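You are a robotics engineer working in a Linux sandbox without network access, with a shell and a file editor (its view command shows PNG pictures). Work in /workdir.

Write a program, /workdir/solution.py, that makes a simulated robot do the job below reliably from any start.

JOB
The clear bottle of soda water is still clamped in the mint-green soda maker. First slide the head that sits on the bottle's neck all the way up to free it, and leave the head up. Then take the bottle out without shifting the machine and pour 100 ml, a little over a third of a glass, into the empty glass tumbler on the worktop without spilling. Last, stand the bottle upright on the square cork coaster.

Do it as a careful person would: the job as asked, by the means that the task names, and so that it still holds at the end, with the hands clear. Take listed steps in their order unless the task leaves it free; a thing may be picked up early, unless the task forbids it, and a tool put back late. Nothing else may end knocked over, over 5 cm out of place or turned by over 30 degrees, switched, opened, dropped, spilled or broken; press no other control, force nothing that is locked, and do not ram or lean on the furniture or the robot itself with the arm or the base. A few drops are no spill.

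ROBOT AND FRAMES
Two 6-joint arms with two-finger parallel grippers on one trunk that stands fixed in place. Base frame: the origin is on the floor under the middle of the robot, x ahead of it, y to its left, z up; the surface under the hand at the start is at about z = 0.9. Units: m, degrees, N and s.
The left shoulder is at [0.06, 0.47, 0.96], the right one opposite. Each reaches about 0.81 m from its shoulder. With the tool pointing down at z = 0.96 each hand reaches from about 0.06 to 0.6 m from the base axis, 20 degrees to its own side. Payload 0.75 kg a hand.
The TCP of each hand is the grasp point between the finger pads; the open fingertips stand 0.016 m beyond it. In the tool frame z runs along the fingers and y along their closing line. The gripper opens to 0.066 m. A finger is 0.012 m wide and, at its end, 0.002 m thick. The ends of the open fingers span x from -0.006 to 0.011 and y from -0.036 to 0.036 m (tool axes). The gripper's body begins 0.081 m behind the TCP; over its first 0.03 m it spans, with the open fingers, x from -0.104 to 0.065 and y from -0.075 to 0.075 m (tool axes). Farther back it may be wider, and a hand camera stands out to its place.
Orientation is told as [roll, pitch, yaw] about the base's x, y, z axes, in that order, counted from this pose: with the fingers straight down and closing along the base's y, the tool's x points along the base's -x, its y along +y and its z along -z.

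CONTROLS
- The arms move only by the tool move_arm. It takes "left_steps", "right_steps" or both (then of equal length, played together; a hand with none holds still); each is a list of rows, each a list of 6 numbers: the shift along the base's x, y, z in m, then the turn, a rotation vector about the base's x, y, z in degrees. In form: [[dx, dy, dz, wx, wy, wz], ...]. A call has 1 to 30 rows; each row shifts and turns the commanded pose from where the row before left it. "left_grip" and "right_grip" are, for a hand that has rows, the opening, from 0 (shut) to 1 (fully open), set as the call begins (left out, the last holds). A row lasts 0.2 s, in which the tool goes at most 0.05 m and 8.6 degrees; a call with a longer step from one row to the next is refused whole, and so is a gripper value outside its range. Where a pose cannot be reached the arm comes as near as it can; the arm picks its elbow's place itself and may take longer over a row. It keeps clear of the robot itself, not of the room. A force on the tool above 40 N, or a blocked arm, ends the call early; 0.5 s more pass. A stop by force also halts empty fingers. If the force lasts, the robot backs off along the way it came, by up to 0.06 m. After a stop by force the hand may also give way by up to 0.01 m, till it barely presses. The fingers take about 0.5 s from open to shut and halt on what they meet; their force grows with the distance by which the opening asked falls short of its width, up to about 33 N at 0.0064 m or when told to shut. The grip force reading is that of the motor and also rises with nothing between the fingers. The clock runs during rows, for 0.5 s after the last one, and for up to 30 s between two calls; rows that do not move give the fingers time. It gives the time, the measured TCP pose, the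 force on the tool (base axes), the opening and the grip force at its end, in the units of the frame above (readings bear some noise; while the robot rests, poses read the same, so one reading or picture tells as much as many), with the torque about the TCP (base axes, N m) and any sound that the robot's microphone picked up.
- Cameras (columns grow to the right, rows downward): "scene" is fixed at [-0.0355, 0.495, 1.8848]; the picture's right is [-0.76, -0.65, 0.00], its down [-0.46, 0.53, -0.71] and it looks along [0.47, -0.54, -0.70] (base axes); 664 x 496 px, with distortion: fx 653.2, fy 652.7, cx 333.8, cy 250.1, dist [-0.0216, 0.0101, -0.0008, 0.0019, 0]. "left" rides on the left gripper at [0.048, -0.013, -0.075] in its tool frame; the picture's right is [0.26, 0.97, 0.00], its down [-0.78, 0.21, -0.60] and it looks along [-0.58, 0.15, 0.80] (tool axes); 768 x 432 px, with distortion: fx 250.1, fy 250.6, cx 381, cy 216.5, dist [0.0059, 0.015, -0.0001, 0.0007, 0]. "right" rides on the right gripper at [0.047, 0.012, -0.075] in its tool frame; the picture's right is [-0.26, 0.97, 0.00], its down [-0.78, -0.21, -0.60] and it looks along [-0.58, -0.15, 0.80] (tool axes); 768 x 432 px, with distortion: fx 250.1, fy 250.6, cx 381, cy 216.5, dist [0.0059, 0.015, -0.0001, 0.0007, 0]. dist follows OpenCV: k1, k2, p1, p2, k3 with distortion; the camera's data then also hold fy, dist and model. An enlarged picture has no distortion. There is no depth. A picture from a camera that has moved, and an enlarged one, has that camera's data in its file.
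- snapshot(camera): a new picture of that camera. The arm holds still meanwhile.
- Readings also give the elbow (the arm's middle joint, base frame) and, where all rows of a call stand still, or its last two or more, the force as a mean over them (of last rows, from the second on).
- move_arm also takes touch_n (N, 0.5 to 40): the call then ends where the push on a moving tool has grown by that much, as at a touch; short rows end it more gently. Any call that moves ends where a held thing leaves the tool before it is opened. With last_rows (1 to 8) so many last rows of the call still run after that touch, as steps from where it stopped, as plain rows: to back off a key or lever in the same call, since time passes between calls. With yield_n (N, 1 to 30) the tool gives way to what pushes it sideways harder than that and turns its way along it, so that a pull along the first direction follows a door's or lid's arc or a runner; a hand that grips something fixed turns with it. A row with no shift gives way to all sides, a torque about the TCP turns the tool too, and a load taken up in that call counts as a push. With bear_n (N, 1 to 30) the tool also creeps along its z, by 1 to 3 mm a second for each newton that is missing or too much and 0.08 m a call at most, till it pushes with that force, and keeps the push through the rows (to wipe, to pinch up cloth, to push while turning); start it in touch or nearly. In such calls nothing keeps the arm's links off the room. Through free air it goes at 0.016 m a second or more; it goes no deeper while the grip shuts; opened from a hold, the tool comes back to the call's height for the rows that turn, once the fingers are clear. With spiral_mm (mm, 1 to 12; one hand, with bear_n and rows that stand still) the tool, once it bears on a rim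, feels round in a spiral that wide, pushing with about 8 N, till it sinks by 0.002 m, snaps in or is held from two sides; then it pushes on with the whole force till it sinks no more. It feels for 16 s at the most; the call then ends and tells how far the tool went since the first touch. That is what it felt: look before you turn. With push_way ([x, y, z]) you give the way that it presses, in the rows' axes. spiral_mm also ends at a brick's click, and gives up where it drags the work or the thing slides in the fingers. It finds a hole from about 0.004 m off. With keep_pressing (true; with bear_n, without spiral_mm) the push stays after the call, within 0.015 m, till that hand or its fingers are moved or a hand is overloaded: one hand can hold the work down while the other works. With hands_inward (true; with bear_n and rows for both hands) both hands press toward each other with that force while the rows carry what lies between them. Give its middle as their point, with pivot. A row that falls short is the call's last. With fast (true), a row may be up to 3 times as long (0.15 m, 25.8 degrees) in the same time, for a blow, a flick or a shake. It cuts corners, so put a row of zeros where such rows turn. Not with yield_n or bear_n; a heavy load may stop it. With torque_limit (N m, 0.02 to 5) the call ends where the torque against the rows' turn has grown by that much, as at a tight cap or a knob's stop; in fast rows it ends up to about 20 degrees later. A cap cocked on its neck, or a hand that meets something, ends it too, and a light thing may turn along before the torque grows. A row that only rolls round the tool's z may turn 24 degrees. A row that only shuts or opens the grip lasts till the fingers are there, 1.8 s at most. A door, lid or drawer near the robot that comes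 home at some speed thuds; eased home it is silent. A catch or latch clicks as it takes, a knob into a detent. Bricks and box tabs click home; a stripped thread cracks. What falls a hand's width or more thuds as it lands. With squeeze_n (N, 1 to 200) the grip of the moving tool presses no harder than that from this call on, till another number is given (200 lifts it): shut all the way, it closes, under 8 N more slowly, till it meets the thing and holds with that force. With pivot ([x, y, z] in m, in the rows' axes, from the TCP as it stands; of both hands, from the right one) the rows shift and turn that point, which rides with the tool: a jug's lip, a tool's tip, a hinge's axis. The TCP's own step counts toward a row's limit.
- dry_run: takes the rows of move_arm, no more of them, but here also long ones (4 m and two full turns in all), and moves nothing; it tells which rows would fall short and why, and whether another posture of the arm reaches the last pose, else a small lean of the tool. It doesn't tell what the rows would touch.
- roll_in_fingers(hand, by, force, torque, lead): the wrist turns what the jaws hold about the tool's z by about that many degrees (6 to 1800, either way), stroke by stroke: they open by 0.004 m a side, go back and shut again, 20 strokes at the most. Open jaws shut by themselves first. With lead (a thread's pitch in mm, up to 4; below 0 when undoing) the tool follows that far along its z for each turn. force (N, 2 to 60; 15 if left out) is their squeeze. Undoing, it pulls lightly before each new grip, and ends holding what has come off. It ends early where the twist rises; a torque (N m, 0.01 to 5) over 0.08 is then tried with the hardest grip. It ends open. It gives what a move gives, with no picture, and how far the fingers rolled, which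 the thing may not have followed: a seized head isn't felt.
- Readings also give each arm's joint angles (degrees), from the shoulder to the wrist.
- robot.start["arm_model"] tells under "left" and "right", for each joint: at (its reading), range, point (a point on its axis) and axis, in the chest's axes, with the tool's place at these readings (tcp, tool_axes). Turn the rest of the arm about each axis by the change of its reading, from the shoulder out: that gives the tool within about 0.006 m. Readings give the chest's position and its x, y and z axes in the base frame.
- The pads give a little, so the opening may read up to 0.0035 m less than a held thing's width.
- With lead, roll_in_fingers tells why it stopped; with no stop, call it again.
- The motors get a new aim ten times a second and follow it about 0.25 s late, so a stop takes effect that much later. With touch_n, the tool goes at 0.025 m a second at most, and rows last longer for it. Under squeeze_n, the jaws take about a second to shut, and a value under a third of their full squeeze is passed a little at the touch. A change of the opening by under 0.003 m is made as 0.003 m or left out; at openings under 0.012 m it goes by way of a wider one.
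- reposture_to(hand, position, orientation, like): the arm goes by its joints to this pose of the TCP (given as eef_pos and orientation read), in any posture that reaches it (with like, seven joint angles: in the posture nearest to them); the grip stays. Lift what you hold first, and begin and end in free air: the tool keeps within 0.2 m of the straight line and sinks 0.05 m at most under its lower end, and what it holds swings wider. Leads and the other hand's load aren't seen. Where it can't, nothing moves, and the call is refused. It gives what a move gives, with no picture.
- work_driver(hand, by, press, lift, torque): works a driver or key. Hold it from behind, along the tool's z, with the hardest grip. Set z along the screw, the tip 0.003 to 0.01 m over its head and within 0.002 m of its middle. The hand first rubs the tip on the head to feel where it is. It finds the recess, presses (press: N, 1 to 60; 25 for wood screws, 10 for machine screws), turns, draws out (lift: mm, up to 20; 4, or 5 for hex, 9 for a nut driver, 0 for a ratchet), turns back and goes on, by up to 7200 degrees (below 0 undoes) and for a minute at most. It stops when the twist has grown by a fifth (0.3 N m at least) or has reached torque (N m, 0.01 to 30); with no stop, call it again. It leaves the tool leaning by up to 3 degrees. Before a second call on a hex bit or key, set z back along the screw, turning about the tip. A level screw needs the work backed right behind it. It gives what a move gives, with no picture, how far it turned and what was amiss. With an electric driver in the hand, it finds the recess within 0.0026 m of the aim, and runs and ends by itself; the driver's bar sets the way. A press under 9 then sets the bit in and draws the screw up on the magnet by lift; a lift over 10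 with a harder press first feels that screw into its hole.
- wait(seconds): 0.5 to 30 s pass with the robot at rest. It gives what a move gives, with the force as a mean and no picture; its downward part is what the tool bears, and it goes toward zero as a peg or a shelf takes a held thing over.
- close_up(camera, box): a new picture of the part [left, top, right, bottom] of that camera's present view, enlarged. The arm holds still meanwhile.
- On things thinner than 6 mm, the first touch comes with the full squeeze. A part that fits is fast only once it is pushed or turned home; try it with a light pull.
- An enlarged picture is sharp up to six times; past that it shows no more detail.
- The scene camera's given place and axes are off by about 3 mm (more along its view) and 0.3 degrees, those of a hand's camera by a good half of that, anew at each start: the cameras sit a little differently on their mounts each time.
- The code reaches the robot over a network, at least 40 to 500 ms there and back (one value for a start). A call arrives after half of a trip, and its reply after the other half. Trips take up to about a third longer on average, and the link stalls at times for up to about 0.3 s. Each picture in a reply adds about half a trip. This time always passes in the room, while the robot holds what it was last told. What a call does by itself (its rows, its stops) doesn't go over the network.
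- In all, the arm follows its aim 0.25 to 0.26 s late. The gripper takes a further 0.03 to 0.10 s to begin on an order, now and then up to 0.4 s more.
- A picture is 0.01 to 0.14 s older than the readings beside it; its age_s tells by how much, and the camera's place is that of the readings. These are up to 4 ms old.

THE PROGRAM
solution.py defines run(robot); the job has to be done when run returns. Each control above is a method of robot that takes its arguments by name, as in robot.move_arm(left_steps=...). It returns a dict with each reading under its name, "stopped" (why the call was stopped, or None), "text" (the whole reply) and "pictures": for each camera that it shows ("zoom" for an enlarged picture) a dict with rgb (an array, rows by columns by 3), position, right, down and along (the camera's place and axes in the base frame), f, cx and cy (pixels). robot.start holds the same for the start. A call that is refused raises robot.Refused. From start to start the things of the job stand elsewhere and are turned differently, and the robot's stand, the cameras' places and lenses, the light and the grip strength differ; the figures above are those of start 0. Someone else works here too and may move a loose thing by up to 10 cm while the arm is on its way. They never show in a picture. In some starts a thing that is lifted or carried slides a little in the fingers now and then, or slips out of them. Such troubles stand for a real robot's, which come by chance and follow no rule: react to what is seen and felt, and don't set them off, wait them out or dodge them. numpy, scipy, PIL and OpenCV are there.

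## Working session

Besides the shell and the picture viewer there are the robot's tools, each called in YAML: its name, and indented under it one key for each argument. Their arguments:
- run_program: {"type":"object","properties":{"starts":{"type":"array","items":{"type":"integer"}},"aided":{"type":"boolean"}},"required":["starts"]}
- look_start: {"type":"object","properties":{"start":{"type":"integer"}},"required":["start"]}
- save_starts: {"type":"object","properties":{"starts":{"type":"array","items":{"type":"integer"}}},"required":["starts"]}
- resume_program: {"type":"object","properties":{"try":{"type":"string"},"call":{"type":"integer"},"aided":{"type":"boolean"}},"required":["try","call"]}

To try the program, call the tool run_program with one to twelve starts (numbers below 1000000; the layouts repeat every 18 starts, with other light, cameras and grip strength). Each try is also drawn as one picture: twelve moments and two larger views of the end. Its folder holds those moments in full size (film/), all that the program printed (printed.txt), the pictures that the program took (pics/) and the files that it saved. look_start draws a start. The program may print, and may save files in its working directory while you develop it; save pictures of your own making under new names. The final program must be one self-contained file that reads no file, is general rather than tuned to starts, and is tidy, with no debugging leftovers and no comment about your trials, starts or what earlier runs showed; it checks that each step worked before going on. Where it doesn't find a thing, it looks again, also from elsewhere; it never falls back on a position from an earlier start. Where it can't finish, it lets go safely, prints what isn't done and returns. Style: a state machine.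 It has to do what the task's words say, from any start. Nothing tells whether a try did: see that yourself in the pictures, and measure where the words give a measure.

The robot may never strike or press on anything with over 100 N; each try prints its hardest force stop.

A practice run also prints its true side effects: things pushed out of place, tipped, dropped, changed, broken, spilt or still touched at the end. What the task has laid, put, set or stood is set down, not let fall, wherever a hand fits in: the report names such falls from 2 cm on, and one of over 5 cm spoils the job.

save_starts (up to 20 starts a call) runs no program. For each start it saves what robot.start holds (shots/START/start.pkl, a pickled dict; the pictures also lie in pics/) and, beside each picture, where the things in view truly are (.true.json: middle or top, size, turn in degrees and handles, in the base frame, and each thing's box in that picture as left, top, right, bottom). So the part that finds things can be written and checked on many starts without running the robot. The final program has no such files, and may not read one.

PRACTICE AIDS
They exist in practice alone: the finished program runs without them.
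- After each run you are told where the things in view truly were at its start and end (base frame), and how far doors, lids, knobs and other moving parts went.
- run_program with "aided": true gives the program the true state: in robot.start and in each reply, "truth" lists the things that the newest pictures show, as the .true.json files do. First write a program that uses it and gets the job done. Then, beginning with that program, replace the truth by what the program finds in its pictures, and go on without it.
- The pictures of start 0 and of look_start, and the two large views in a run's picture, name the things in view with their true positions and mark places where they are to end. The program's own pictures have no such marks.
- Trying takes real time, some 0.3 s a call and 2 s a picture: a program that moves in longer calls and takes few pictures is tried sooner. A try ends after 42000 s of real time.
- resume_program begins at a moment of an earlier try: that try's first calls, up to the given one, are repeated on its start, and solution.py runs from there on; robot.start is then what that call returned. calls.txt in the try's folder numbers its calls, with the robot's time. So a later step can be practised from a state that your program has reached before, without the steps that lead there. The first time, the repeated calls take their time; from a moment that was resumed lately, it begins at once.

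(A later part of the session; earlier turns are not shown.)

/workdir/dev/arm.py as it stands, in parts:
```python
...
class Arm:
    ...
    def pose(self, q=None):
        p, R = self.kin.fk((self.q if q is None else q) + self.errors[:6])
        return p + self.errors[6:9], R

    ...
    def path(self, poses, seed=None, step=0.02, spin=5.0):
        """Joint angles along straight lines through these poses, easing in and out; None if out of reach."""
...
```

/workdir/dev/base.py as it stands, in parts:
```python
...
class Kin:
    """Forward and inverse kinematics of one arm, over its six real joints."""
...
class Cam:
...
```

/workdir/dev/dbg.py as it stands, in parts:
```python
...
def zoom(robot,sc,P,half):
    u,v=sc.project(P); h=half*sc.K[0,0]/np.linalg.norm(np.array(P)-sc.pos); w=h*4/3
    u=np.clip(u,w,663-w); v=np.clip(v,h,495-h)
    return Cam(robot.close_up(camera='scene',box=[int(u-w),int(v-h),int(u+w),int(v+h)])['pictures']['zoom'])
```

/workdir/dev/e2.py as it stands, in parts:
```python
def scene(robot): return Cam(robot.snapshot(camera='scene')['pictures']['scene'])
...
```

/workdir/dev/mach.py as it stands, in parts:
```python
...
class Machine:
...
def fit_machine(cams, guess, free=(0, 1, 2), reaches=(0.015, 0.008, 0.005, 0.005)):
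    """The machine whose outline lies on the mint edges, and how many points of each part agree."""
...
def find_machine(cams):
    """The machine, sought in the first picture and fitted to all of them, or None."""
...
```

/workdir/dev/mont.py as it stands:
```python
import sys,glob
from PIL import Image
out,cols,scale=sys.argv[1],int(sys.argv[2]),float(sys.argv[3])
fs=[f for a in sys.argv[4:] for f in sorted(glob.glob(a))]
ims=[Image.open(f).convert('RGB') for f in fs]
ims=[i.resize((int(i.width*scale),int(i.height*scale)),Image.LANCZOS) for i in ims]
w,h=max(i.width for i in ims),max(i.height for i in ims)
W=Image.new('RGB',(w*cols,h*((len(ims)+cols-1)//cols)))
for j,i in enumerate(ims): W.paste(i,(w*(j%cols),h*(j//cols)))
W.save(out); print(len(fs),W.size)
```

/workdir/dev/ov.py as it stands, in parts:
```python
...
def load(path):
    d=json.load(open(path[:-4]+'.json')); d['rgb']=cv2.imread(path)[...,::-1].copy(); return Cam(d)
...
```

```bash
cd /workdir && cat dev/arm.py dev/dbg.py dev/e2.py
```

```text
class Halt(Exception):
    """A step cannot be done or did not work."""


def eased(length):
    """The share of a way that is done after each row, for a way of so many full steps."""
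    count = int(length) + 1
    speeds = np.ones(count) if count < 3 else np.r_[0.25, 0.6, np.ones(count - 1), 0.6, 0.25]
    return np.cumsum(speeds) / speeds.sum()


class Arm:
    """One arm, steered in the frame of the scene camera, with its joint errors and friction allowed for."""
    STIFFNESS = np.array([3.2, 3.2, 6.0, 2.0, 2.5, 1.0])    # N m for each degree that a joint is off its aim
    DRAG = np.array([0.15, 0.45, 0.28, 0.24, 0.22, 0.25])   # degrees by which an unloaded joint trails its aim
    SAG = np.array([0.0, 0.17, 0.13, 0.4, 0.3, 0.0])        # degrees for each N m of the arm's own weight

    def __init__(self, robot, side):
        self.robot, self.side = robot, side
        self.sign = 1 if side == 'left' else -1
        self.kin = Kin(robot.start, side)
        self.errors = np.zeros(15)          # joint offsets (6), base shift, camera shift, camera turn
        self.sightings = []
        self.trim = np.zeros((2, 6))        # learnt lead of each joint, going down and going up
        self.way = np.zeros(6)              # in which direction each joint last moved
        self.load = 0.0                     # N, downward
        self.load_place = np.zeros(3)       # where it acts, in the tool frame
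        self.take(robot.start)
        self.aim = self.aim_for(self.q)

    def take(self, reply):
        s = self.side
        self.reply = reply
        self.read = np.array(reply[s + '_eef_pos'], float), from_rpy(reply[s + '_orientation'])
        self.q = np.array(reply[s + '_joint angles'], float)[self.kin.live]
        self.gap = reply[s + '_finger_gap']
        self.force = np.array(reply.get(s + '_mean force', reply[s + '_contact_force']), float)
        return reply

    # Where the hand truly is

    def pose(self, q=None):
        p, R = self.kin.fk((self.q if q is None else q) + self.errors[:6])
        return p + self.errors[6:9], R

    def solve(self, p, R, seed=None):
        q = self.kin.ik(p - self.errors[6:9], R, (self.q if seed is None else seed) + self.errors[:6])
        if q is None:
            return None
        q = q - self.errors[:6]
        return q if np.all(q > self.kin.range[:, 0] + 3) and np.all(q < self.kin.range[:, 1] - 3) else None

    def bearing(self, p):
        """The azimuth of this point from the shoulder."""
        d = p - self.errors[6:9] - self.kin.point[1]
        return np.degrees(np.arctan2(d[1], d[0]))

    def corrected(self, cam, q, errors):
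        (p0, R0), (p1, R1) = self.kin.fk(q), self.kin.fk(q + errors[:6])
        change = R1 @ Rot.from_rotvec(np.radians(errors[12:])).as_matrix() @ R0.T
        place = p1 + change @ (cam.pos - p0) + errors[6:9] + R1 @ errors[9:12]
        return moved(cam, np.r_[place - cam.pos, Rot.from_matrix(change).as_rotvec()])

    def look(self, worktop):
        """A picture from the hand at its true place; where the worktop shows, it refines the calibration."""
        told = Cam(self.robot.snapshot(camera=self.side)['pictures'][self.side])
        found = worktop.locate(self.corrected(told, self.q, self.errors))
        if found is not None:
            self.sightings.append((told, self.q, found[1][::3], found[2][::3]))
            self.calibrate()
        return self.corrected(told, self.q, self.errors)

    def close_up(self, box):
        told = Cam(self.robot.close_up(camera=self.side, box=box)['pictures']['zoom'])
        return self.corrected(told, self.q, self.errors)

    def calibrate(self):
        spread = np.r_[[1.5, 1.5, 1.5, 3, 3, 3], [0.005] * 3, [0.002] * 3, [0.2] * 3]

        def misfit(x):
            terms = [(self.corrected(cam, q, x * spread).project(points) - uv).ravel() * 3 / np.sqrt(len(uv) + 10)
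                     for cam, q, points, uv in self.sightings]
            return np.concatenate(terms + [x])
        self.errors = least_squares(misfit, self.errors / spread).x * spread

    # Moving

    def aim_for(self, q):
        """The pose that must be commanded for the joints to come to rest at q."""
        p, R, points, axes = self.kin.chain(q)

        def torque(force, place, joints=6):
            return np.einsum('ij,ij->i', np.cross(place - points, -force * UP), axes) * (np.arange(6) < joints)
        own = torque(8, (points[1] + points[2]) / 2, 2) + torque(7, (points[2] + points[4]) / 2, 3) + torque(9, 0.6 * points[4] + 0.4 * p)
        extra = torque(self.load, p + R @ self.load_place)
        drag = self.DRAG + 0.31 * np.abs(own + extra) / self.STIFFNESS
        trim = (self.trim[0] * (1 - self.way) + self.trim[1] * (1 + self.way)) / 2
        return self.kin.fk(q + self.way * drag - self.SAG * own - extra / self.STIFFNESS + trim)

    def send(self, aims, grip=None, **options):
        """Play these commanded poses as rows."""
        rows, (p, R) = [], self.aim
        for p1, R1 in aims:
            row = np.r_[p1 - p, rotvec(R1 @ R.T)]
            parts = int(max(np.linalg.norm(row[:3]) / 0.049, np.linalg.norm(row[3:]) / 8.5)) + 1
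            rows += [(row / parts).tolist()] * parts
            p, R = p1, R1
        if grip is not None:
            options[self.side + '_grip'] = grip
        for i in range(0, len(rows), 30):
            reply = self.take(self.robot.move_arm(**{self.side + '_steps': rows[i:i + 30]}, **options))
            if reply['stopped']:
                self.aim = self.read
                raise Halt(f"the {self.side} arm was stopped: {reply['stopped']}")
        self.aim = p, R

    def follow(self, path, free=True, **options):
        """Go through these joint angles, one a row; in free air the remaining error is learnt."""
        aims, last, start = [], self.q, self.q
        for q in path:
            self.way = np.where(np.abs(q - last) > (0.02 if aims else 0.12), np.sign(q - last), self.way)
            aims.append(self.aim_for(q))
            last = q
        self.send(aims, **options)
        if free:
            went = (last - start) * self.way > 0.1
            self.trim[(self.way > 0).astype(int), range(6)] += 0.6 * went * np.clip(last - self.q, -1, 1)
            self.trim = np.clip(self.trim, -2.5, 2.5)

    def path(self, poses, seed=None, step=0.02, spin=5.0):
        """Joint angles along straight lines through these poses, easing in and out; None if out of reach."""
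        q = self.q if seed is None else seed
        p, R = self.pose(q)
        knots, lengths = [(p, R)], [0.0]
        for p1, R1 in poses:
            lengths.append(lengths[-1] + 1e-6 + max(np.linalg.norm(p1 - p) / step, np.linalg.norm(rotvec(R1 @ R.T)) / spin))
            knots.append((p1, R1))
            p, R = p1, R1
        path = []
        for s in eased(lengths[-1]) * lengths[-1]:
            i = min(np.searchsorted(lengths, s), len(poses))
            (p0, R0), (p1, R1) = knots[i - 1], knots[i]
            t = (s - lengths[i - 1]) / (lengths[i] - lengths[i - 1])
            q1 = self.solve(p0 + t * (p1 - p0), Rot.from_rotvec(t * np.radians(rotvec(R1 @ R0.T))).as_matrix() @ R0, q)
            if q1 is None or np.abs(q1 - q).max() > 20:
                return None
            path.append(q1)
            q = q1
        return path

    def go(self, *poses, step=0.02, spin=5.0, within=None, **options):
        path = self.path(poses, step=step, spin=spin)
        if path is None:
            raise Halt(f'the {self.side} arm cannot reach that way')
        self.follow(path, **options)
        if within is not None:
            self.settle(path[-1], within)

    def glide(self, q, step=0.02, spin=5.0, **options):
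        """Go straight by the joints to a posture nearby."""
        (p0, R0), (p1, R1) = self.pose(), self.pose(q)
        length = max(np.linalg.norm(p1 - p0) / step, np.abs(q - self.q).max() / spin)
        self.follow([self.q + t * (q - self.q) for t in eased(length)], **options)

    def settle(self, q, within):
        for _ in range(4):
            if np.linalg.norm(self.pose()[0] - self.pose(q)[0]) < within:
                return
            self.follow([q, q])

    def bear(self, q, load, way, rows=5):
        """Stay at q while the load and the joints' leads change over to these."""
        aims, before = [], (self.load, self.way)
        for t in np.linspace(0, 1, rows + 1)[1:]:
            self.load, self.way = before[0] + t * (load - before[0]), before[1] + t * (np.array(way) - before[1])
            aims.append(self.aim_for(q))
        self.send(aims)

    def grip(self, opening, rows=4):
        self.send([self.aim] * rows, grip=opening)
import pickle
np.set_printoptions(suppress=True,precision=4,linewidth=200)
def log(A,tag,p=None,R=None):
    tp,tR=A.pose(); s=f"{tag}: t={A.reply['time_s']} p={tp.round(4)}"
    if p is not None: s+=f" err={((tp-p)*1000).round(1)}"
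    if R is not None: s+=f" rot={rotvec(tR@R.T).round(1)}"
    s+=f" q={A.q.round(0)} gap={A.gap} F={A.force.round(0)}"
    for t in A.reply.get('truth',[]):
        if t['name']=='soda bottle': s+=f" B={t['centre']} tilt={t['tilt']}"+''.join(f' {k}={v}' for k,v in t.items() if k not in('name','centre','size','yaw','tilt','foot_top_z'))
        if t['name']=='tumbler': s+=''.join(f' T{k}={v}' for k,v in t.items() if k not in('name','centre','size','yaw','tilt','foot_top_z'))
        if t['name']=='soda maker head': s+=f" head={t['now']} {t['centre']}"
    note(s)
def note(*a):
    with open('log.txt','a') as f: print(*a,file=f)
def zoom(robot,sc,P,half):
    u,v=sc.project(P); h=half*sc.K[0,0]/np.linalg.norm(np.array(P)-sc.pos); w=h*4/3
    u=np.clip(u,w,663-w); v=np.clip(v,h,495-h)
    return Cam(robot.close_up(camera='scene',box=[int(u-w),int(v-h),int(u+w),int(v+h)])['pictures']['zoom'])
def scene(robot): return Cam(robot.snapshot(camera='scene')['pictures']['scene'])
def posed(A,p,az,dip,roll,seed):
    q=A.solve(np.array(p,float),tool_axes(az,dip,roll),np.array(seed,float)); A.glide(q,step=0.04,spin=7); log(A,'posed',*A.pose(q))
def run(robot):
    L=Arm(robot,'left'); Rt=Arm(robot,'right')
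    sc=Cam(robot.start['pictures']['scene'])
    posed(L,[0.28,0.17,1.18],-25,30,180,[70,-19,110,-52,53,-115])
    sc2=scene(robot)
    M=find_machine([sc,sc2]) or find_machine([sc2])
    posed(Rt,[0.33,-0.26,1.18],60,28,180,[17,-32,117,49,53,122])
    Z=[zoom(robot,sc,M.at([-0.08,y,0]),0.16) for y in (-0.15,-0.42)]
    W=Worktop([sc2,sc]+Z); cams=[L.look(W)]; rc=[Rt.look(W)]
    posed(L,[0.30,0.05,1.16],-30,20,230,[77,-4,101,-69,47,-160]); cams.append(L.look(W))
    posed(L,M.at([-0.17,0.03,0.2]),-15,3,180,[55,-20,140,-120,45,-50]); cams.append(L.look(W))
    posed(Rt,[0.33,-0.14,1.2],25,30,90,[60,-15,105,-40,50,130]); rc.append(Rt.look(W))
    M,n=fit_machine(cams+rc+[sc]+Z,M); note(M.pose,n,L.errors[:6],Rt.errors[:6])
    def hold_pose():
        tip=M.at([-0.0305,-0.140,0.335]); az=Rt.bearing(tip)
        for dip in range(20,-12,-2):
            R=tool_axes(az,dip,166)
            q=Rt.solve(tip-0.016*R[:,2],R,np.array([50,40,50,0,30,160.]))
            if q is not None and q[2]>16: return q
    q=hold_pose(); p,R=Rt.pose(q)
    Rt.glide(Rt.solve(p-0.09*R[:,2]+0.02*UP,turn(R[:,1],0)@R,q),step=0.04,spin=8); log(Rt,'Rpre')
    rc.append(Rt.look(W))
    M,n=fit_machine(cams+rc+[sc]+Z,M); note(M.pose,n,Rt.errors[:6],len(L.sightings),len(Rt.sightings))
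    q=hold_pose(); above=q-[0,1.5,0,0,0,0]
    Rt.glide(above,grip=0.0); log(Rt,'Rabove',*Rt.pose(above)); Rt.settle(above,0.004); log(Rt,'Rabove',*Rt.pose(above)); Rt.look(W)
    Rt.glide(q,step=0.005,free=False); log(Rt,'Ron',*Rt.pose(q))
    Rt.bear(q,-8,[0,1,0,0,0,0],10); log(Rt,'Rpress',*Rt.pose(q))
    zoom(robot,sc,M.at([0,-0.1,0.3]),0.1)

    az=-12; a=heading(az); side=np.cross(a,UP)
    R=tool_axes(az,-2,270); h=M.at([-0.012,-0.055,0.248])
    L.go((h-0.08*a,R),within=0.002); log(L,'pre',h-0.08*a,R)
    L.go((h,R),step=0.01,within=0.0015); log(L,'at',h,R)
    def under():
        p,R=L.pose(); return min((p+0.016*R[:,2]+s*0.033*R[:,1])[2] for s in (1,-1))-TABLE_Z-HEAD[0][2]
    note('under',under())
    wrist=h-0.2*R[:,2]+0.005*UP; seed=L.q
    def posture(rise):
        R2=turn(side,np.degrees(rise/0.218))@R
        return L.solve(wrist+0.2*R2[:,2],R2,seed)
    L.go((h+0.005*UP,R),step=0.005,free=False); log(L,'touch %.1f'%(under()*1000))
    q0=posture(0); way=np.sign(posture(0.05)-q0)*[0,0,0,1,1,1]
    L.bear(q0,13,way); log(L,'preload %.1f'%(under()*1000))
    rise=0; D=[]; end=np.clip(under(),-0.003,0.001)+0.055+0.0035; z0=Rt.pose()[0]
    for i in range(12):
        left=end-under()
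        if left<0.001: break
        step=np.clip(left,0.002,0.006 if i<2 else 0.014)
        L.send([L.aim_for(posture(rise+step*t)) for t in eased(step/0.003)]); rise+=step
        Rt.take(L.reply)
        log(L,'rise %.1f under %.1f R %s'%(rise*1000,under()*1000,((Rt.pose()[0]-z0)*1000).round(1)))
        D.append((L.q,L.kin.ik(*L.aim,L.q),L.force,L.reply['left_ft_torque']))
        if [t['tilt'] for t in L.reply['truth'] if t['name']=='soda bottle'][0]>4: break
    zoom(robot,sc,M.at([0,-0.05,0.28]),0.12)
    qe=posture(rise-0.016); L.way=-way; L.send([L.aim_for(posture(rise-0.016*t)) for t in eased(4)]); log(L,'eased %.1f'%(under()*1000))
    L.bear(L.q,0,[0,1,1,0,0,0]-way); log(L,'down %.1f'%(under()*1000))
    p,R=L.pose()
    L.go((p-0.08*R[:,2],R),step=0.01); log(L,'back')
    Rt.bear(q,0,[0,-1,0,0,0,0],8); Rt.glide(above,step=0.005,free=False); log(Rt,'Roff')
    p,R=Rt.pose(); Rt.go((p-0.09*R[:,2]+0.02*UP,R)); log(Rt,'Rback')
    q=Rt.solve(np.array([0.33,-0.1,1.17]),tool_axes(0,20,180),np.array([70,0,110,117,-70,80.]))
    mid=np.r_[(Rt.q[:3]+q[:3])/2,0,-15,Rt.q[5]]
    Rt.glide(mid,step=0.04,spin=7); log(Rt,'mid'); note(mid)
    Rt.glide(q,step=0.04,spin=7); log(Rt,'branch2'); note(q); rc.append(Rt.look(W)); note(Rt.errors[:6])
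    pickle.dump((D,[vars(c) for c in [sc,sc2]+Z],[vars(c) for c in cams],[vars(c) for c in rc],M.pose),open('D.pkl','wb'))
```

View /workdir/start0/pics/000_scene.png

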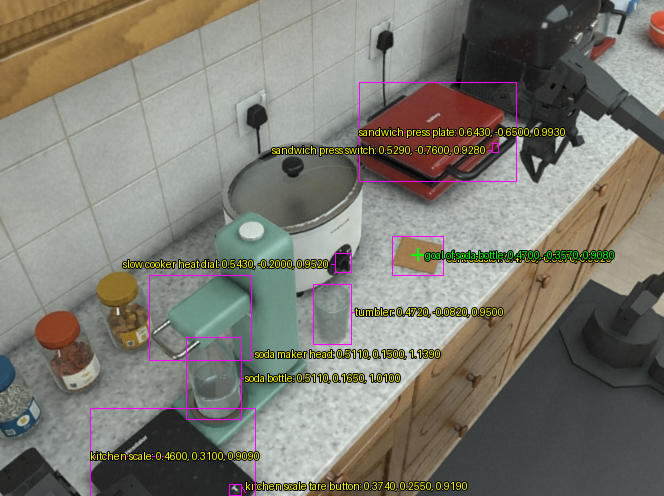

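```bash
cd /workdir && cat dev/e1.py dev/g1.py dev/ov.py dev/t3.py; ls runs runs/015_start8 runs/015_start8/pics; cat runs/015_start8/log.txt | cut -c1-230; python3 -c "
import json
print(json.dumps(json.load(open('shots/0/pics/000_scene.true.json')))[:2500])"
```

```text
def run(robot):
    sc=Cam(robot.start['pictures']['scene'])
    M=find_machine(sc)
    Z=[zoom(robot,sc,M.at([-0.08,y,0]),0.16) for y in (-0.1,)]
    W=Worktop([sc]+Z)
    L=Arm(robot,'left'); cams=[]
    for p,az,dip,roll,seed in (([0.30,0.05,1.16],-30,20,240,[70,0,110,80,-40,50]),([0.30,0.15,1.16],-25,30,180,[60,-10,110,90,-30,100]),(M.at([-0.17,0.03,0.2]),-15,3,180,[50,0,120,50,-40,140])):
        q=L.solve(np.array(p),tool_axes(az,dip,roll),np.array(seed,float))
        L.swing(q); cams.append(L.look(W))
    M,n=fit_machine(cams+[sc]+Z,M); note(M.pose,n,L.errors[:6])
    az=-22; a=heading(az)
    R=tool_axes(az,-3,270); h=M.at([-0.012,-0.043,0.24])
    L.go((h-0.08*a,R),within=0.002); log(L,'pre',h-0.08*a,R)
    L.go((h,R),step=0.01,within=0.0015); log(L,'at',h,R)
    z0=h[2]+0.033-0.02
    D=[]
    z=h[2]
    for i in range(30):
        z=min(L.pose()[0][2]+0.008,z0+0.057)
        p=np.array([h[0],h[1],z])
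        L.go((p,R),step=0.005,free=False); log(L,'up %.0f F=%.1f'%((L.pose()[0][2]-z0)*1000,L.load),p,R)
        D.append((L.q,L.kin.ik(*L.aim,L.q),L.force,L.reply['left_ft_torque']))
        lag=z-L.pose()[0][2]
        if L.pose()[0][2]>z0+0.0555: break
        L.load=np.clip(L.load+np.clip((lag-0.001)*300,-2,2),0,25)
    L.load=0
    p=np.array([h[0],h[1],h[2]+0.055])
    L.go((p,R),step=0.005,free=False); log(L,'down',p,R)
    L.go((p-0.08*a,R),step=0.01); log(L,'back')
    pickle.dump(D,open('D.pkl','wb'))

    az=-15; a=heading(az)
    R=tool_axes(az,0,180); n=M.at([0,0,0.193])
    L.go((n-0.11*a,R),within=0.002); log(L,'pre',n-0.11*a,R)
    c=L.look(W); z=zoom(robot,sc,n,0.15); M,k=fit_machine([c,z],Machine(*M.pose[:3],0.055),free=(0,1,2,3)); note(M.pose,k)
    n=M.at([0,0,0.191])+0.003*a
    L.go((n,R),step=0.01,within=0.001); log(L,'at',n,R)
    L.grip(0.0,6); log(L,'shut',n,R)
    L.look(W)
    L.load=3.2
    L.go((n+0.022*UP,R),step=0.005); log(L,'lift',n+0.022*UP,R)
    p=n+0.022*UP-0.13*a
    L.go((p,R),step=0.01); log(L,'out',p,R)
    p=p+0.02*UP
    for th in (0,30,55,30,0):
        R2=turn(a,-th)@R
        L.go((p,R2)); log(L,'tilt %d'%th,p,R2)
        if th==55: L.look(W); zoom(robot,sc,p-0.05*UP,0.15)
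    L.look(W)
import sys; sys.path.insert(0,'/workdir/dev')
from ov import *
exec(open('/workdir/dev/reg.py').read())
def rect(c,origin,u,v,ur,vr,px=0.00025,grid=0.01):
    us=np.arange(*ur,px); vs=np.arange(vr[1],vr[0],-px)
    P=origin+us[None,:,None]*u+vs[:,None,None]*v
    im=sample(c,c.rgb,P).copy()
    for a in np.arange(np.ceil(ur[0]/grid),ur[1]/grid)*grid:
        x=int((a-ur[0])/px); im[::4,x]=(255,0,0); cv2.putText(im,'%d'%round(a*1000),(x-8,12),0,0.35,(255,255,0))
    for a in np.arange(np.ceil(vr[0]/grid),vr[1]/grid)*grid:
        y=min(int((vr[1]-a)/px),len(im)-1); im[y,::4]=(255,0,0); cv2.putText(im,'%d'%round(a*1000),(0,y),0,0.35,(255,255,0))
    return im
def like(z,c,c2):
    z=copy.copy(z); z.pos=c2.pos; z.R=z.R@c.R.T@c2.R; return z
if __name__=='__main__':
    st,S,D=pickle.load(open('runs/008_start0/cal.pkl','rb'))
    W=Worktop([Cam(st['pictures']['scene'])]+[Cam(s) for s in S])
    c=load('runs/005_start0/pics/011_left.png'); c2,P,uv=W.locate(c); print(len(P),c2.pos-c.pos)
    B=np.array([.511+.0015,.165+.001,0.9]); d=unit((B-c2.pos)*[1,1,0]); u=np.cross(d,UP); print(np.linalg.norm((B-c2.pos)[:2]),c2.pos)
    a=rect(like(load('runs/005_start0/pics/012_zoom.png'),c,c2),B,u,UP,(-.06,.06),(0,.24))
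    b=rect(like(load('runs/005_start0/pics/014_zoom.png'),c,c2),B,u,UP,(-.06,.06),(0,.24))
    e=rect(c2,B,np.array([0,-1.,0]),UP,(-.10,.10),(0.04,.28))
    save('pics/z.png',np.hstack([a[:960],b[:960],e[:960]]))
import sys,json,pickle
sys.path.insert(0,'/workdir/dev')
from base import *
np.set_printoptions(suppress=True,precision=4,linewidth=160)
def load(path):
    d=json.load(open(path[:-4]+'.json')); d['rgb']=cv2.imread(path)[...,::-1].copy(); return Cam(d)
def poly(img,cam,P,col=(255,0,0),closed=True,s=1):
    uv=cam.project(P); cv2.polylines(img,[np.round(((uv+0.5)*s-0.5)*16).astype(np.int32)],closed,col,1,cv2.LINE_AA,4)
def circ(c,r,n=48):
    a=np.linspace(0,2*np.pi,n,endpoint=False); return np.asarray(c)+r*np.c_[np.cos(a),np.sin(a),0*a]
def save(path,img): cv2.imwrite(path,img[...,::-1])
import sys; sys.path.insert(0,'/workdir/dev')
from ov import *
for f in ('reg','mach','arm'): exec(open(f'/workdir/dev/{f}.py').read())
def cam(d): c=Cam.__new__(Cam); c.__dict__.update(d); return c
out=[]
for s in (7,8):
    D,S,Lc,Rc,mp=pickle.load(open(f'/workdir/runs/015_start{s}/D.pkl','rb'))
    S,Lc,Rc=[[cam(d) for d in x] for x in (S,Lc,Rc)]
    W=Worktop([S[1],S[0]]+S[2:]); t0=time.time()
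    flats=[(W.map,W.known)]+[W.flatten(c) for c in Lc+Rc]
    total=sum(f for f,_ in flats); box=lambda a: cv2.GaussianBlur(a,(0,0),5)
    best=np.zeros(W.map.shape)
    for (a,ga),(b,gb) in itertools.combinations(flats,2):
        ncc=box(a*b)/np.sqrt((box(a*a)+2e-5)*(box(b*b)+2e-5)); best=np.maximum(best,ncc*(ga&gb))
    bare=cv2.morphologyEx((best>0.55).astype(np.uint8),cv2.MORPH_OPEN,np.ones((9,9),np.uint8))
    bare=cv2.morphologyEx(bare,cv2.MORPH_CLOSE,np.ones((15,15),np.uint8))
    print(time.time()-t0)
    o=sample(S[1],S[1].rgb,W.grid).copy(); o[...,1]=np.where(bare,255,o[...,1])
    out.append(np.hstack([o,np.dstack([(best*255).astype(np.uint8)]*3)])[::-1,::-1])
save('/workdir/pics/a.png',cv2.resize(np.vstack(out),None,fx=0.7,fy=0.7))
runs:
002_start14
002_start15
003_start14
004_start0
005_start0
006_start0
007_start3
007_start8
008_start0
008_start7
009_start0
010_start0
011_start12
011_start13
011_start3
011_start4
011_start7
011_start8
012_start7
012_start8
013_start7
013_start8
014_start3
014_start7
014_start8
015_start7
015_start8

runs/015_start8:
D.pkl
calls.txt
film
film.png
log.txt
pics
printed.txt
solution.py

runs/015_start8/pics:
000_left.json
000_left.png
000_right.json
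000_right.png
000_scene.json
000_scene.png
004_scene.json
004_scene.png
007_zoom.json
007_zoom.png
008_zoom.json
008_zoom.png
009_left.json
009_left.png
010_right.json
010_right.png
013_left.json
013_left.png
016_left.json
016_left.png
018_right.json
018_right.png
021_right.json
021_right.png
023_right.json
023_right.png
027_zoom.json
027_zoom.png
043_zoom.json
043_zoom.png
055_right.json
055_right.png
posed: t=8.4 p=[0.2809 0.1694 1.1792] err=[ 0.9 -0.6 -0.8] rot=[ 0.2 -0.3 -0.1] q=[  74.  -23.  109.  -51.   58. -117.] gap=0.066 F=[  3. -12.   7.] head=0.055 [0.561, 0.15, 1.139] B=[0.561, 0.165, 1.01] tilt=0
posed: t=14.9 p=[ 0.3299 -0.2602  1.1792] err=[-0.1 -0.2 -0.9] rot=[ 0.4 -0.1 -0.2] q=[ 17. -32. 117.  49.  52. 122.] gap=0.066 F=[10.  0.  7.] head=0.055 [0.561, 0.15, 1.139] B=[0.561, 0.165, 1.01] tilt=0
posed: t=20.5 p=[0.3007 0.0488 1.1598] err=[ 0.7 -1.2 -0.2] rot=[-0.4  0.2 -0.2] q=[  76.   -2.   99.  -71.   45. -150.] gap=0.066 F=[-4. 12. -3.] head=0.055 [0.561, 0.15, 1.139] B=[0.561, 0.165, 1.01] tilt=0
posed: t=25.6 p=[0.3817 0.2023 1.0992] err=[ 1.3  0.2 -0.8] rot=[-0.2 -0.2  0.2] q=[  60.  -10.  131. -119.   50.  -49.] gap=0.066 F=[  7. -13.  -2.] head=0.055 [0.561, 0.15, 1.139] B=[0.561, 0.165, 1.01] tilt=0
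posed: t=30.3 p=[ 0.3303 -0.1398  1.1989] err=[ 0.3  0.2 -1.1] rot=[ 0.6  0.1 -0.2] q=[ 63. -15.  98. -44.  55. 142.] gap=0.066 F=[ -2. -11.  -8.] head=0.055 [0.561, 0.15, 1.139] B=[0.561, 0.165, 1.01] tilt=0
[ 0.5504  0.1739 -0.0362  0.    ] [363 443  57] [-0.8258 -0.5816  0.9204  2.888   0.4238 -0.7197] [-0.1287 -0.4551  0.8166  0.5796 -0.5768  0.6131]
Rpre: t=35.2 p=[ 0.4509 -0.0374  1.29  ] q=[ 47.  11.  56.  -1.  43. 165.] gap=0.066 F=[-13. -13. -12.] head=0.055 [0.561, 0.15, 1.139] B=[0.561, 0.165, 1.01] tilt=0
[ 0.5504  0.1741 -0.0666  0.    ] [425 515  78] [-0.0779 -0.0932  0.5185  0.7813 -0.2965  0.5498] 3 3
Rabove: t=38.8 p=[0.5058 0.0154 1.2562] err=[ 1.7 -2.2 -1.5] rot=[-0.   0.4 -0.4] q=[ 46.  28.  37.  -1.  44. 166.] gap=0.0 F=[-16. -18. -14.] head=0.055 [0.561, 0.15, 1.139] B=[0.561, 0.165, 1.01] tilt=0
Rabove: t=38.8 p=[0.5058 0.0154 1.2562] err=[ 1.7 -2.2 -1.5] rot=[-0.   0.4 -0.4] q=[ 46.  28.  37.  -1.  44. 166.] gap=0.0 F=[-16. -18. -14.] head=0.055 [0.561, 0.15, 1.139] B=[0.561, 0.165, 1.01] tilt=0
Ron: t=41.5 p=[0.5079 0.0253 1.2433] err=[-1.8  1.7  4. ] rot=[ 0.6 -0.9  0.2] q=[ 47.  29.  37.  -1.  42. 165.] gap=0.0 F=[ -9. -10.  -6.] head=0.055 [0.561, 0.15, 1.139] B=[0.561, 0.165, 1.01] tilt=0
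Rpress: t=44.0 p=[0.5095 0.0277 1.2322] err=[-0.2  4.2 -7.1] rot=[-0.3  0.4  0.2] q=[ 47.  30.  37.  -1.  43. 166.] gap=0.0 F=[-6. -6.  3.] head=0.055 [0.561, 0.15, 1.139] B=[0.561, 0.165, 1.01] tilt=0
pre: t=49.2 p=[0.4597 0.1357 1.1474] err=[-0.3 -0.  -0.6] rot=[-0.3  0.   0.2] q=[  56.    6.  106. -117.   48. -147.] gap=0.066 F=[-8.  9. -1.] head=0.055 [0.561, 0.15, 1.139] B=[0.561, 0.165, 1.01] tilt=0
at: t=52.2 p=[0.5389 0.1201 1.148 ] err=[ 0.6  1.  -0. ] rot=[-0.3 -0.   0.1] q=[  49.   17.   90. -118.   40. -148.] gap=0.066 F=[-11.  11.  -2.] head=0.055 [0.561, 0.15, 1.139] B=[0.561, 0.165, 1.01] tilt=0
under -0.006427314422368463
touch -3.2: t=53.2 p=[0.5393 0.119  1.1513] q=[  49.   17.   90. -117.   40. -150.] gap=0.066 F=[  1.  -2. -11.] head=0.055 [0.561, 0.15, 1.139] B=[0.561, 0.165, 1.01] tilt=0
preload -3.0: t=54.7 p=[0.5396 0.1192 1.1515] q=[  49.   17.   89. -117.   39. -150.] gap=0.066 F=[  8.  -8. -12.] head=0.055 [0.562, 0.15, 1.139] B=[0.562, 0.165, 1.011] tilt=0
rise 6.0 under -1.5 R [ 1.  -0.7 -0.5]: t=56.7 p=[0.5391 0.1196 1.1527] q=[  49.   17.   90. -118.   40. -149.] gap=0.066 F=[  4.  -4. -15.] head=0.0539 [0.562, 0.15, 1.14] B=[0.562, 0.165, 1.011] tilt=0
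rise 12.0 under 2.6 R [ 1.  -0.7 -0.5]: t=58.5 p=[0.5383 0.1189 1.1565] q=[  49.   17.   90. -120.   41. -148.] gap=0.066 F=[  1.  -2. -16.] head=0.0501 [0.562, 0.15, 1.144] B=[0.562, 0.165, 1.011] tilt=0
rise 26.0 under 14.3 R [ 1.  -0.7 -0.5]: t=60.6 p=[0.5368 0.1193 1.1671] q=[  49.   17.   90. -124.   43. -145.] gap=0.066 F=[ -3.   5. -19.] head=0.0386 [0.562, 0.15, 1.156] B=[0.562, 0.165, 1.011] tilt=0
rise 40.0 under 28.0 R [ 1.  -0.7 -0.5]: t=62.9 p=[0.5356 0.1199 1.1795] q=[  49.   17.   90. -128.   45. -141.] gap=0.066 F=[  1.  -0. -16.] head=0.0245 [0.562, 0.15, 1.17] B=[0.562, 0.166, 1.012] tilt=0
rise 54.0 under 42.5 R [ 1.  -0.7 -0.5]: t=65.1 p=[0.5327 0.1205 1.1925] q=[  49.   17.   90. -132.   47. -138.] gap=0.066 F=[  2.  -2. -17.] head=0.0105 [0.561, 0.15, 1.184] B=[0.561, 0.166, 1.012] tilt=0
rise 67.0 under 53.9 R [ 1.  -0.7 -0.5]: t=67.3 p=[0.53   0.1216 1.2026] q=[  49.   17.   90. -135.   49. -137.] gap=0.066 F=[ -2.   4. -18.] head=-0.0 [0.559, 0.151, 1.195] B=[0.559, 0.168, 1.012] tilt=1
rise 69.0 under 54.9 R [ 1.8 -1.5 -0.5]: t=68.1 p=[0.5302 0.1215 1.2033] q=[  49.   17.   90. -136.   50. -136.] gap=0.066 F=[  0.  -1. -16.] head=-0.0 [0.559, 0.151, 1.197] B=[0.56, 0.17, 1.015] tilt=1
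eased 53.1: t=70.4 p=[0.5327 0.1228 1.2022] q=[  49.   17.   89. -134.   48. -139.] gap=0.066 F=[  0.  -1. -17.] head=-0.0 [0.561, 0.154, 1.195] B=[0.56, 0.171, 1.013] tilt=1
down 51.0: t=72.0 p=[0.5327 0.1228 1.2003] q=[  49.   17.   90. -134.   48. -139.] gap=0.066 F=[-0.  2.  4.] head=0.0 [0.561, 0.158, 1.194] B=[0.56, 0.172, 1.01] tilt=0
back: t=75.0 p=[0.4574 0.1377 1.179 ] q=[  56.    8.  107. -133.   58. -137.] gap=0.066 F=[ 10. -12.  -1.] head=0.0 [0.561, 0.158, 1.194] B=[0.56, 0.172, 1.01] tilt=0
Roff: t=79.2 p=[0.5035 0.0181 1.2613] q=[ 47.  28.  37.  -1.  43. 165.] gap=0.0 F=[-0.  0. -9.] head=0.0 [0.561, 0.158, 1.194] B=[0.56, 0.172, 1.01] tilt=0
Rback: t=81.4 p=[ 0.4448 -0.0438  1.3079] q=[ 47.   9.  56.  -1.  42. 165.] gap=0.0 F=[14. 14. 12.] head=0.0 [0.561, 0.158, 1.194] B=[0.56, 0.172, 1.01] tilt=0
mid: t=84.4 p=[0.3233 0.0371 1.3903] q=[ 62.   5.  74.  -1. -15. 166.] gap=0.0 F=[ 9. 17. 10.] head=0.0 [0.561, 0.158, 1.194] B=[0.56, 0.172, 1.01] tilt=0
[ 61.4564   5.3004  73.841    0.     -15.     165.2   ]
branch2: t=88.8 p=[ 0.3292 -0.0952  1.1707] q=[ 76.   2.  91. 109. -75.  88.] gap=0.0 F=[ 6. 15.  4.] head=0.0 [0.561, 0.158, 1.194] B=[0.56, 0.172, 1.01] tilt=0
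[ 76.1129   1.7009  91.2819 108.9754 -75.4168  87.9179]
[-0.1933  0.0347  0.2624  0.8134 -0.2842  0.3424]
{"time_s": 0.0, "things": [{"name": "soda maker head", "centre": [0.511, 0.15, 1.139], "handles": [[0.511, 0.235, 1.14]], "moves": "slides", "axis": [0.0, 0.0, -1.0], "now": 0.055, "shut_open": [0.0, 0.055], "box": [149, 275, 251, 360]}, {"name": "soda bottle", "centre": [0.511, 0.165, 1.01], "size": [0.076, 0.073, 0.189], "yaw": 90.0, "tilt": 0, "foot_top_z": [0.916, 1.105], "box": [186, 337, 241, 419]}, {"name": "tumbler", "centre": [0.472, -0.082, 0.95], "size": [0.068, 0.068, 0.1], "yaw": -30.0, "tilt": 0, "foot_top_z": [0.9, 1.0], "box": [313, 284, 351, 344]}, {"name": "cork coaster", "centre": [0.47, -0.357, 0.902], "size": [0.09, 0.09, 0.005], "yaw": 23.0, "tilt": 0, "foot_top_z": [0.9, 0.905], "box": [392, 236, 443, 275]}, {"name": "kitchen scale tare button", "centre": [0.374, 0.255, 0.919], "handles": [[0.374, 0.255, 0.921]], "moves": "slides", "axis": [0.0, 0.0, -1.0], "now": -0.0, "shut_open": [0.0, 0.002], "box": [229, 484, 241, 495]}, {"name": "kitchen scale", "centre": [0.46, 0.31, 0.909], "size": [0.17, 0.22, 0.018], "yaw": -90.0, "tilt": 0, "foot_top_z": [0.9, 0.918], "box": [90, 408, 255, 503]}, {"name": "stand mixer beater", "centre": [0.55, 0.7, 1.031], "moves": "turns", "axis": [0.0, 0.0, 1.0], "pivot": [0.55, 0.7, 1.088], "now": 0.0, "shut_open": [0.0, 180.0]}, {"name": "mixer bowl", "centre": [0.55, 0.682, 1.016], "size": [0.237, 0.2, 0.15], "yaw": -90.0, "tilt": 0, "foot_top_z": [0.94, 1.091], "handles": [[0.55, 0.57, 1.04]]}, {"name": "stand mixer head", "centre": [0.631, 0.7, 1.186], "handles": [[0.454, 0.7, 1.188]], "moves": "turns", "axis": [0.0, 1.0, 0.0], "pivot": [0.755, 0.7, 1.132], "now": -0.0, "shut_open": [0.0, 50.0]}, {"name": "slow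 cooker heat dial", "centre": [0.543, -0.2, 0.952], "handles": [[0.544, -0.2, 0.952]], "moves": "turns", "axis": [-1.0, 0.0, 0.0], "pivot": [0.553, -0.2, 0.952], "now": 210.0, "shut_open": [210.0, 0.0], "box": [335, 253, 351, 272]}, {"name": "sandwich press plate", "centre": [0.643, -0.65, 0.993], "handles": [[0.483, -0.65, 0.985]], "moves": "turns", "axis": [0.0, 1.0, 0.0], "pivot": [0.784, -0.65, 0.971], "now": -0.0, "shut_open": [0.0, 100.0], "box": [359, 82, 516, 181]}, {"name": "sandwich press switch", "centre": [0.529, -0.76, 0.928], "handles": [[0.527, -0.76, 0.921]], "moves": "turns", "axis": [0.0, -1.0, 0.0], "pivot": [0.531, -0.76, 0.928], "now": -7.0, "shut_open": [-7.0, 7.0], "box": [492, 143, 498, 152]}]}
```

```bash
cd /workdir && cut -c1-60,130-230 runs/015_start7/log.txt | sed -n 8,32p; cat > dev/lib.py <<'E'
import sys,glob,os; sys.path.insert(0,'/workdir/dev')
from ov import *
for f in ('reg','mach','arm'): exec(open(f'/workdir/dev/{f}.py').read())
def cam(d): c=Cam.__new__(Cam); c.__dict__.update(d); return c
E
cat > dev/t4.py <<'E'
exec(open('/workdir/dev/lib.py').read())
st=pickle.load(open('shots/0/start.pkl','rb')); k=Kin(st,'right'); print(k.range.T, k.point)
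for r,g in (('015_start8',(0.5504,0.1741,0)),('015_start7',None)):
    fs=sorted(glob.glob(f'runs/{r}/pics/*zoom.png')); 
    M=find_machine([load(f'runs/{r}/pics/000_scene.png'),load(sorted(glob.glob(f'runs/{r}/pics/*scene.png'))[1])])
    for f,l in ((fs[-2],0),(fs[-1],0.05)):
        m,n=fit_machine([load(f)],Machine(*M.pose[:3],l),free=(0,1,2,3)); print(f,m.pose,n)
        m,n=fit_machine([load(f)],Machine(*M.pose[:3],l),free=(3,)); print(f,m.pose,n)
E
python3 dev/t4.py; python3 dev/mont.py pics/a.png 2 0.8 runs/015_start8/pics/043_zoom.png runs/015_start8/pics/027_zoom.png runs/015_start8/pics/016_left.png runs/015_start8/pics/055_right.png
```

```text
[ 0.5671  0.2662 -0.191   0.    ] [388 435 122] [-0.1006  0.
Rabove: t=43.7 p=[0.5231 0.1058 1.2526] err=[ 1.4 -2.3 -0.2]8. -24. -11.] head=0.055 [0.561, 0.25, 1.139] B=[0.561, 0.265, 1.01] tilt=0
Rabove: t=43.7 p=[0.5231 0.1058 1.2526] err=[ 1.4 -2.3 -0.2]8. -24. -11.] head=0.055 [0.561, 0.25, 1.139] B=[0.561, 0.265, 1.01] tilt=0
Ron: t=46.4 p=[0.5214 0.1131 1.2438] err=[-4.9 -0.7 10.5] ro6. 12.] head=0.055 [0.561, 0.25, 1.139] B=[0.561, 0.265, 1.01] tilt=0
Rpress: t=49.1 p=[0.5204 0.1136 1.243 ] err=[-5.9 -0.2  9.6]. 12. 23.] head=0.055 [0.561, 0.25, 1.139] B=[0.561, 0.265, 1.01] tilt=0
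pre: t=55.6 p=[0.4779 0.2281 1.1464] err=[ 1.2  0.2 -1.6] ro 4. -2. -7.] head=0.055 [0.561, 0.25, 1.139] B=[0.561, 0.265, 1.01] tilt=0
at: t=59.7 p=[0.5555 0.2108 1.1471] err=[ 0.6 -0.5 -0.9] rot=[-12.   7.  -2.] head=0.055 [0.561, 0.25, 1.139] B=[0.561, 0.265, 1.01] tilt=0
under -0.007302767767741664
touch -1.2: t=60.8 p=[0.5554 0.2111 1.1532] q=[  36.    6.  0.25, 1.139] B=[0.561, 0.265, 1.01] tilt=0
preload -1.0: t=62.5 p=[0.5556 0.2119 1.1534] q=[  36.    6..562, 0.25, 1.139] B=[0.562, 0.265, 1.01] tilt=0
rise 6.0 under 2.2 R [ 0.   0.1 -0.9]: t=64.5 p=[0.5552 0.21 -4. -12.] head=0.0519 [0.562, 0.25, 1.142] B=[0.562, 0.265, 1.011] tilt=0
rise 12.0 under 5.9 R [-1.   0.9 -0.9]: t=66.6 p=[0.5549 0.2  -0. -16.] head=0.0477 [0.562, 0.25, 1.146] B=[0.562, 0.265, 1.011] tilt=0
rise 26.0 under 20.3 R [-0.8  1.2 -1.7]: t=69.0 p=[0.5535 0..   1. -17.] head=0.034 [0.563, 0.25, 1.16] B=[0.563, 0.265, 1.01] tilt=0
rise 40.0 under 34.1 R [-1.4  1.3 -1. ]: t=71.3 p=[0.5511 0..   2. -17.] head=0.0197 [0.563, 0.251, 1.174] B=[0.563, 0.266, 1.011] tilt=0
rise 54.0 under 46.4 R [-1.4  1.1 -0.9]: t=73.6 p=[0.5486 0..  -3. -15.] head=0.0071 [0.562, 0.251, 1.187] B=[0.562, 0.266, 1.011] tilt=0
rise 65.1 under 54.6 R [-2.1  2.3 -2.2]: t=75.7 p=[0.547  0..  -0. -16.] head=-0.0 [0.561, 0.252, 1.194] B=[0.561, 0.267, 1.011] tilt=0
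rise 68.0 under 55.1 R [-1.2  1.3 -1.3]: t=76.6 p=[0.5467 0..  -3. -16.] head=-0.0 [0.561, 0.252, 1.195] B=[0.561, 0.268, 1.012] tilt=0
rise 70.5 under 56.4 R [-1.2  1.3 -1.3]: t=77.5 p=[0.5458 0..   2. -18.] head=-0.0 [0.56, 0.253, 1.196] B=[0.562, 0.27, 1.014] tilt=1
rise 72.5 under 57.3 R [-1.2  1.3 -1.7]: t=78.5 p=[0.5463 0..   1. -17.] head=-0.0 [0.56, 0.253, 1.198] B=[0.563, 0.272, 1.015] tilt=2
eased 56.4: t=81.1 p=[0.5492 0.2156 1.2053] q=[  36.    6.  , 0.253, 1.198] B=[0.564, 0.272, 1.015] tilt=2
down 55.4: t=82.8 p=[0.5498 0.216  1.2043] q=[  36.    6.  156, 1.197] B=[0.564, 0.273, 1.014] tilt=1
back: t=85.9 p=[0.4742 0.2311 1.1834] q=[  42.   -4.  122. -.196] B=[0.565, 0.273, 1.014] tilt=1
Roff: t=90.3 p=[0.5183 0.1047 1.2625] q=[ 52.  46.  23.   0.0.566, 0.275, 1.01] tilt=0
[[-175. -104.    2. -175. -105. -175.]
 [ 175.   70.  178.  175.  126.  175.]] [[ 0.0601 -0.4699  0.9118]
 [ 0.0601 -0.4699  0.9599]
 [ 0.0174 -0.4699  1.2628]
 [ 0.2071 -0.4701  1.3262]
 [ 0.3019 -0.4702  1.3578]
 [ 0.3011 -0.47    1.2531]]
runs/015_start8/pics/027_zoom.png [ 0.5501  0.1775 -0.8757 -0.0007] [ 0 64 16]
runs/015_start8/pics/027_zoom.png [ 0.5506  0.1733  0.4085 -0.002 ] [ 0 47 16]
runs/015_start8/pics/043_zoom.png [ 0.5503  0.1769 -0.0656  0.0544] [ 1 48 30]
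runs/015_start8/pics/043_zoom.png [0.5506 0.1733 0.4085 0.0543] [ 1 39 29]
runs/015_start7/pics/029_zoom.png [ 0.5675  0.266  -0.5305 -0.001 ] [ 0 80 14]
runs/015_start7/pics/029_zoom.png [ 0.5672  0.2656 -0.0557 -0.0008] [ 0 80 14]
runs/015_start7/pics/049_zoom.png [0.5662 0.2671 1.537  0.0556] [ 0 51 39]
runs/015_start7/pics/049_zoom.png [ 0.5672  0.2656 -0.0557  0.0538] [ 1 24 37]
4 (1228, 796)
```

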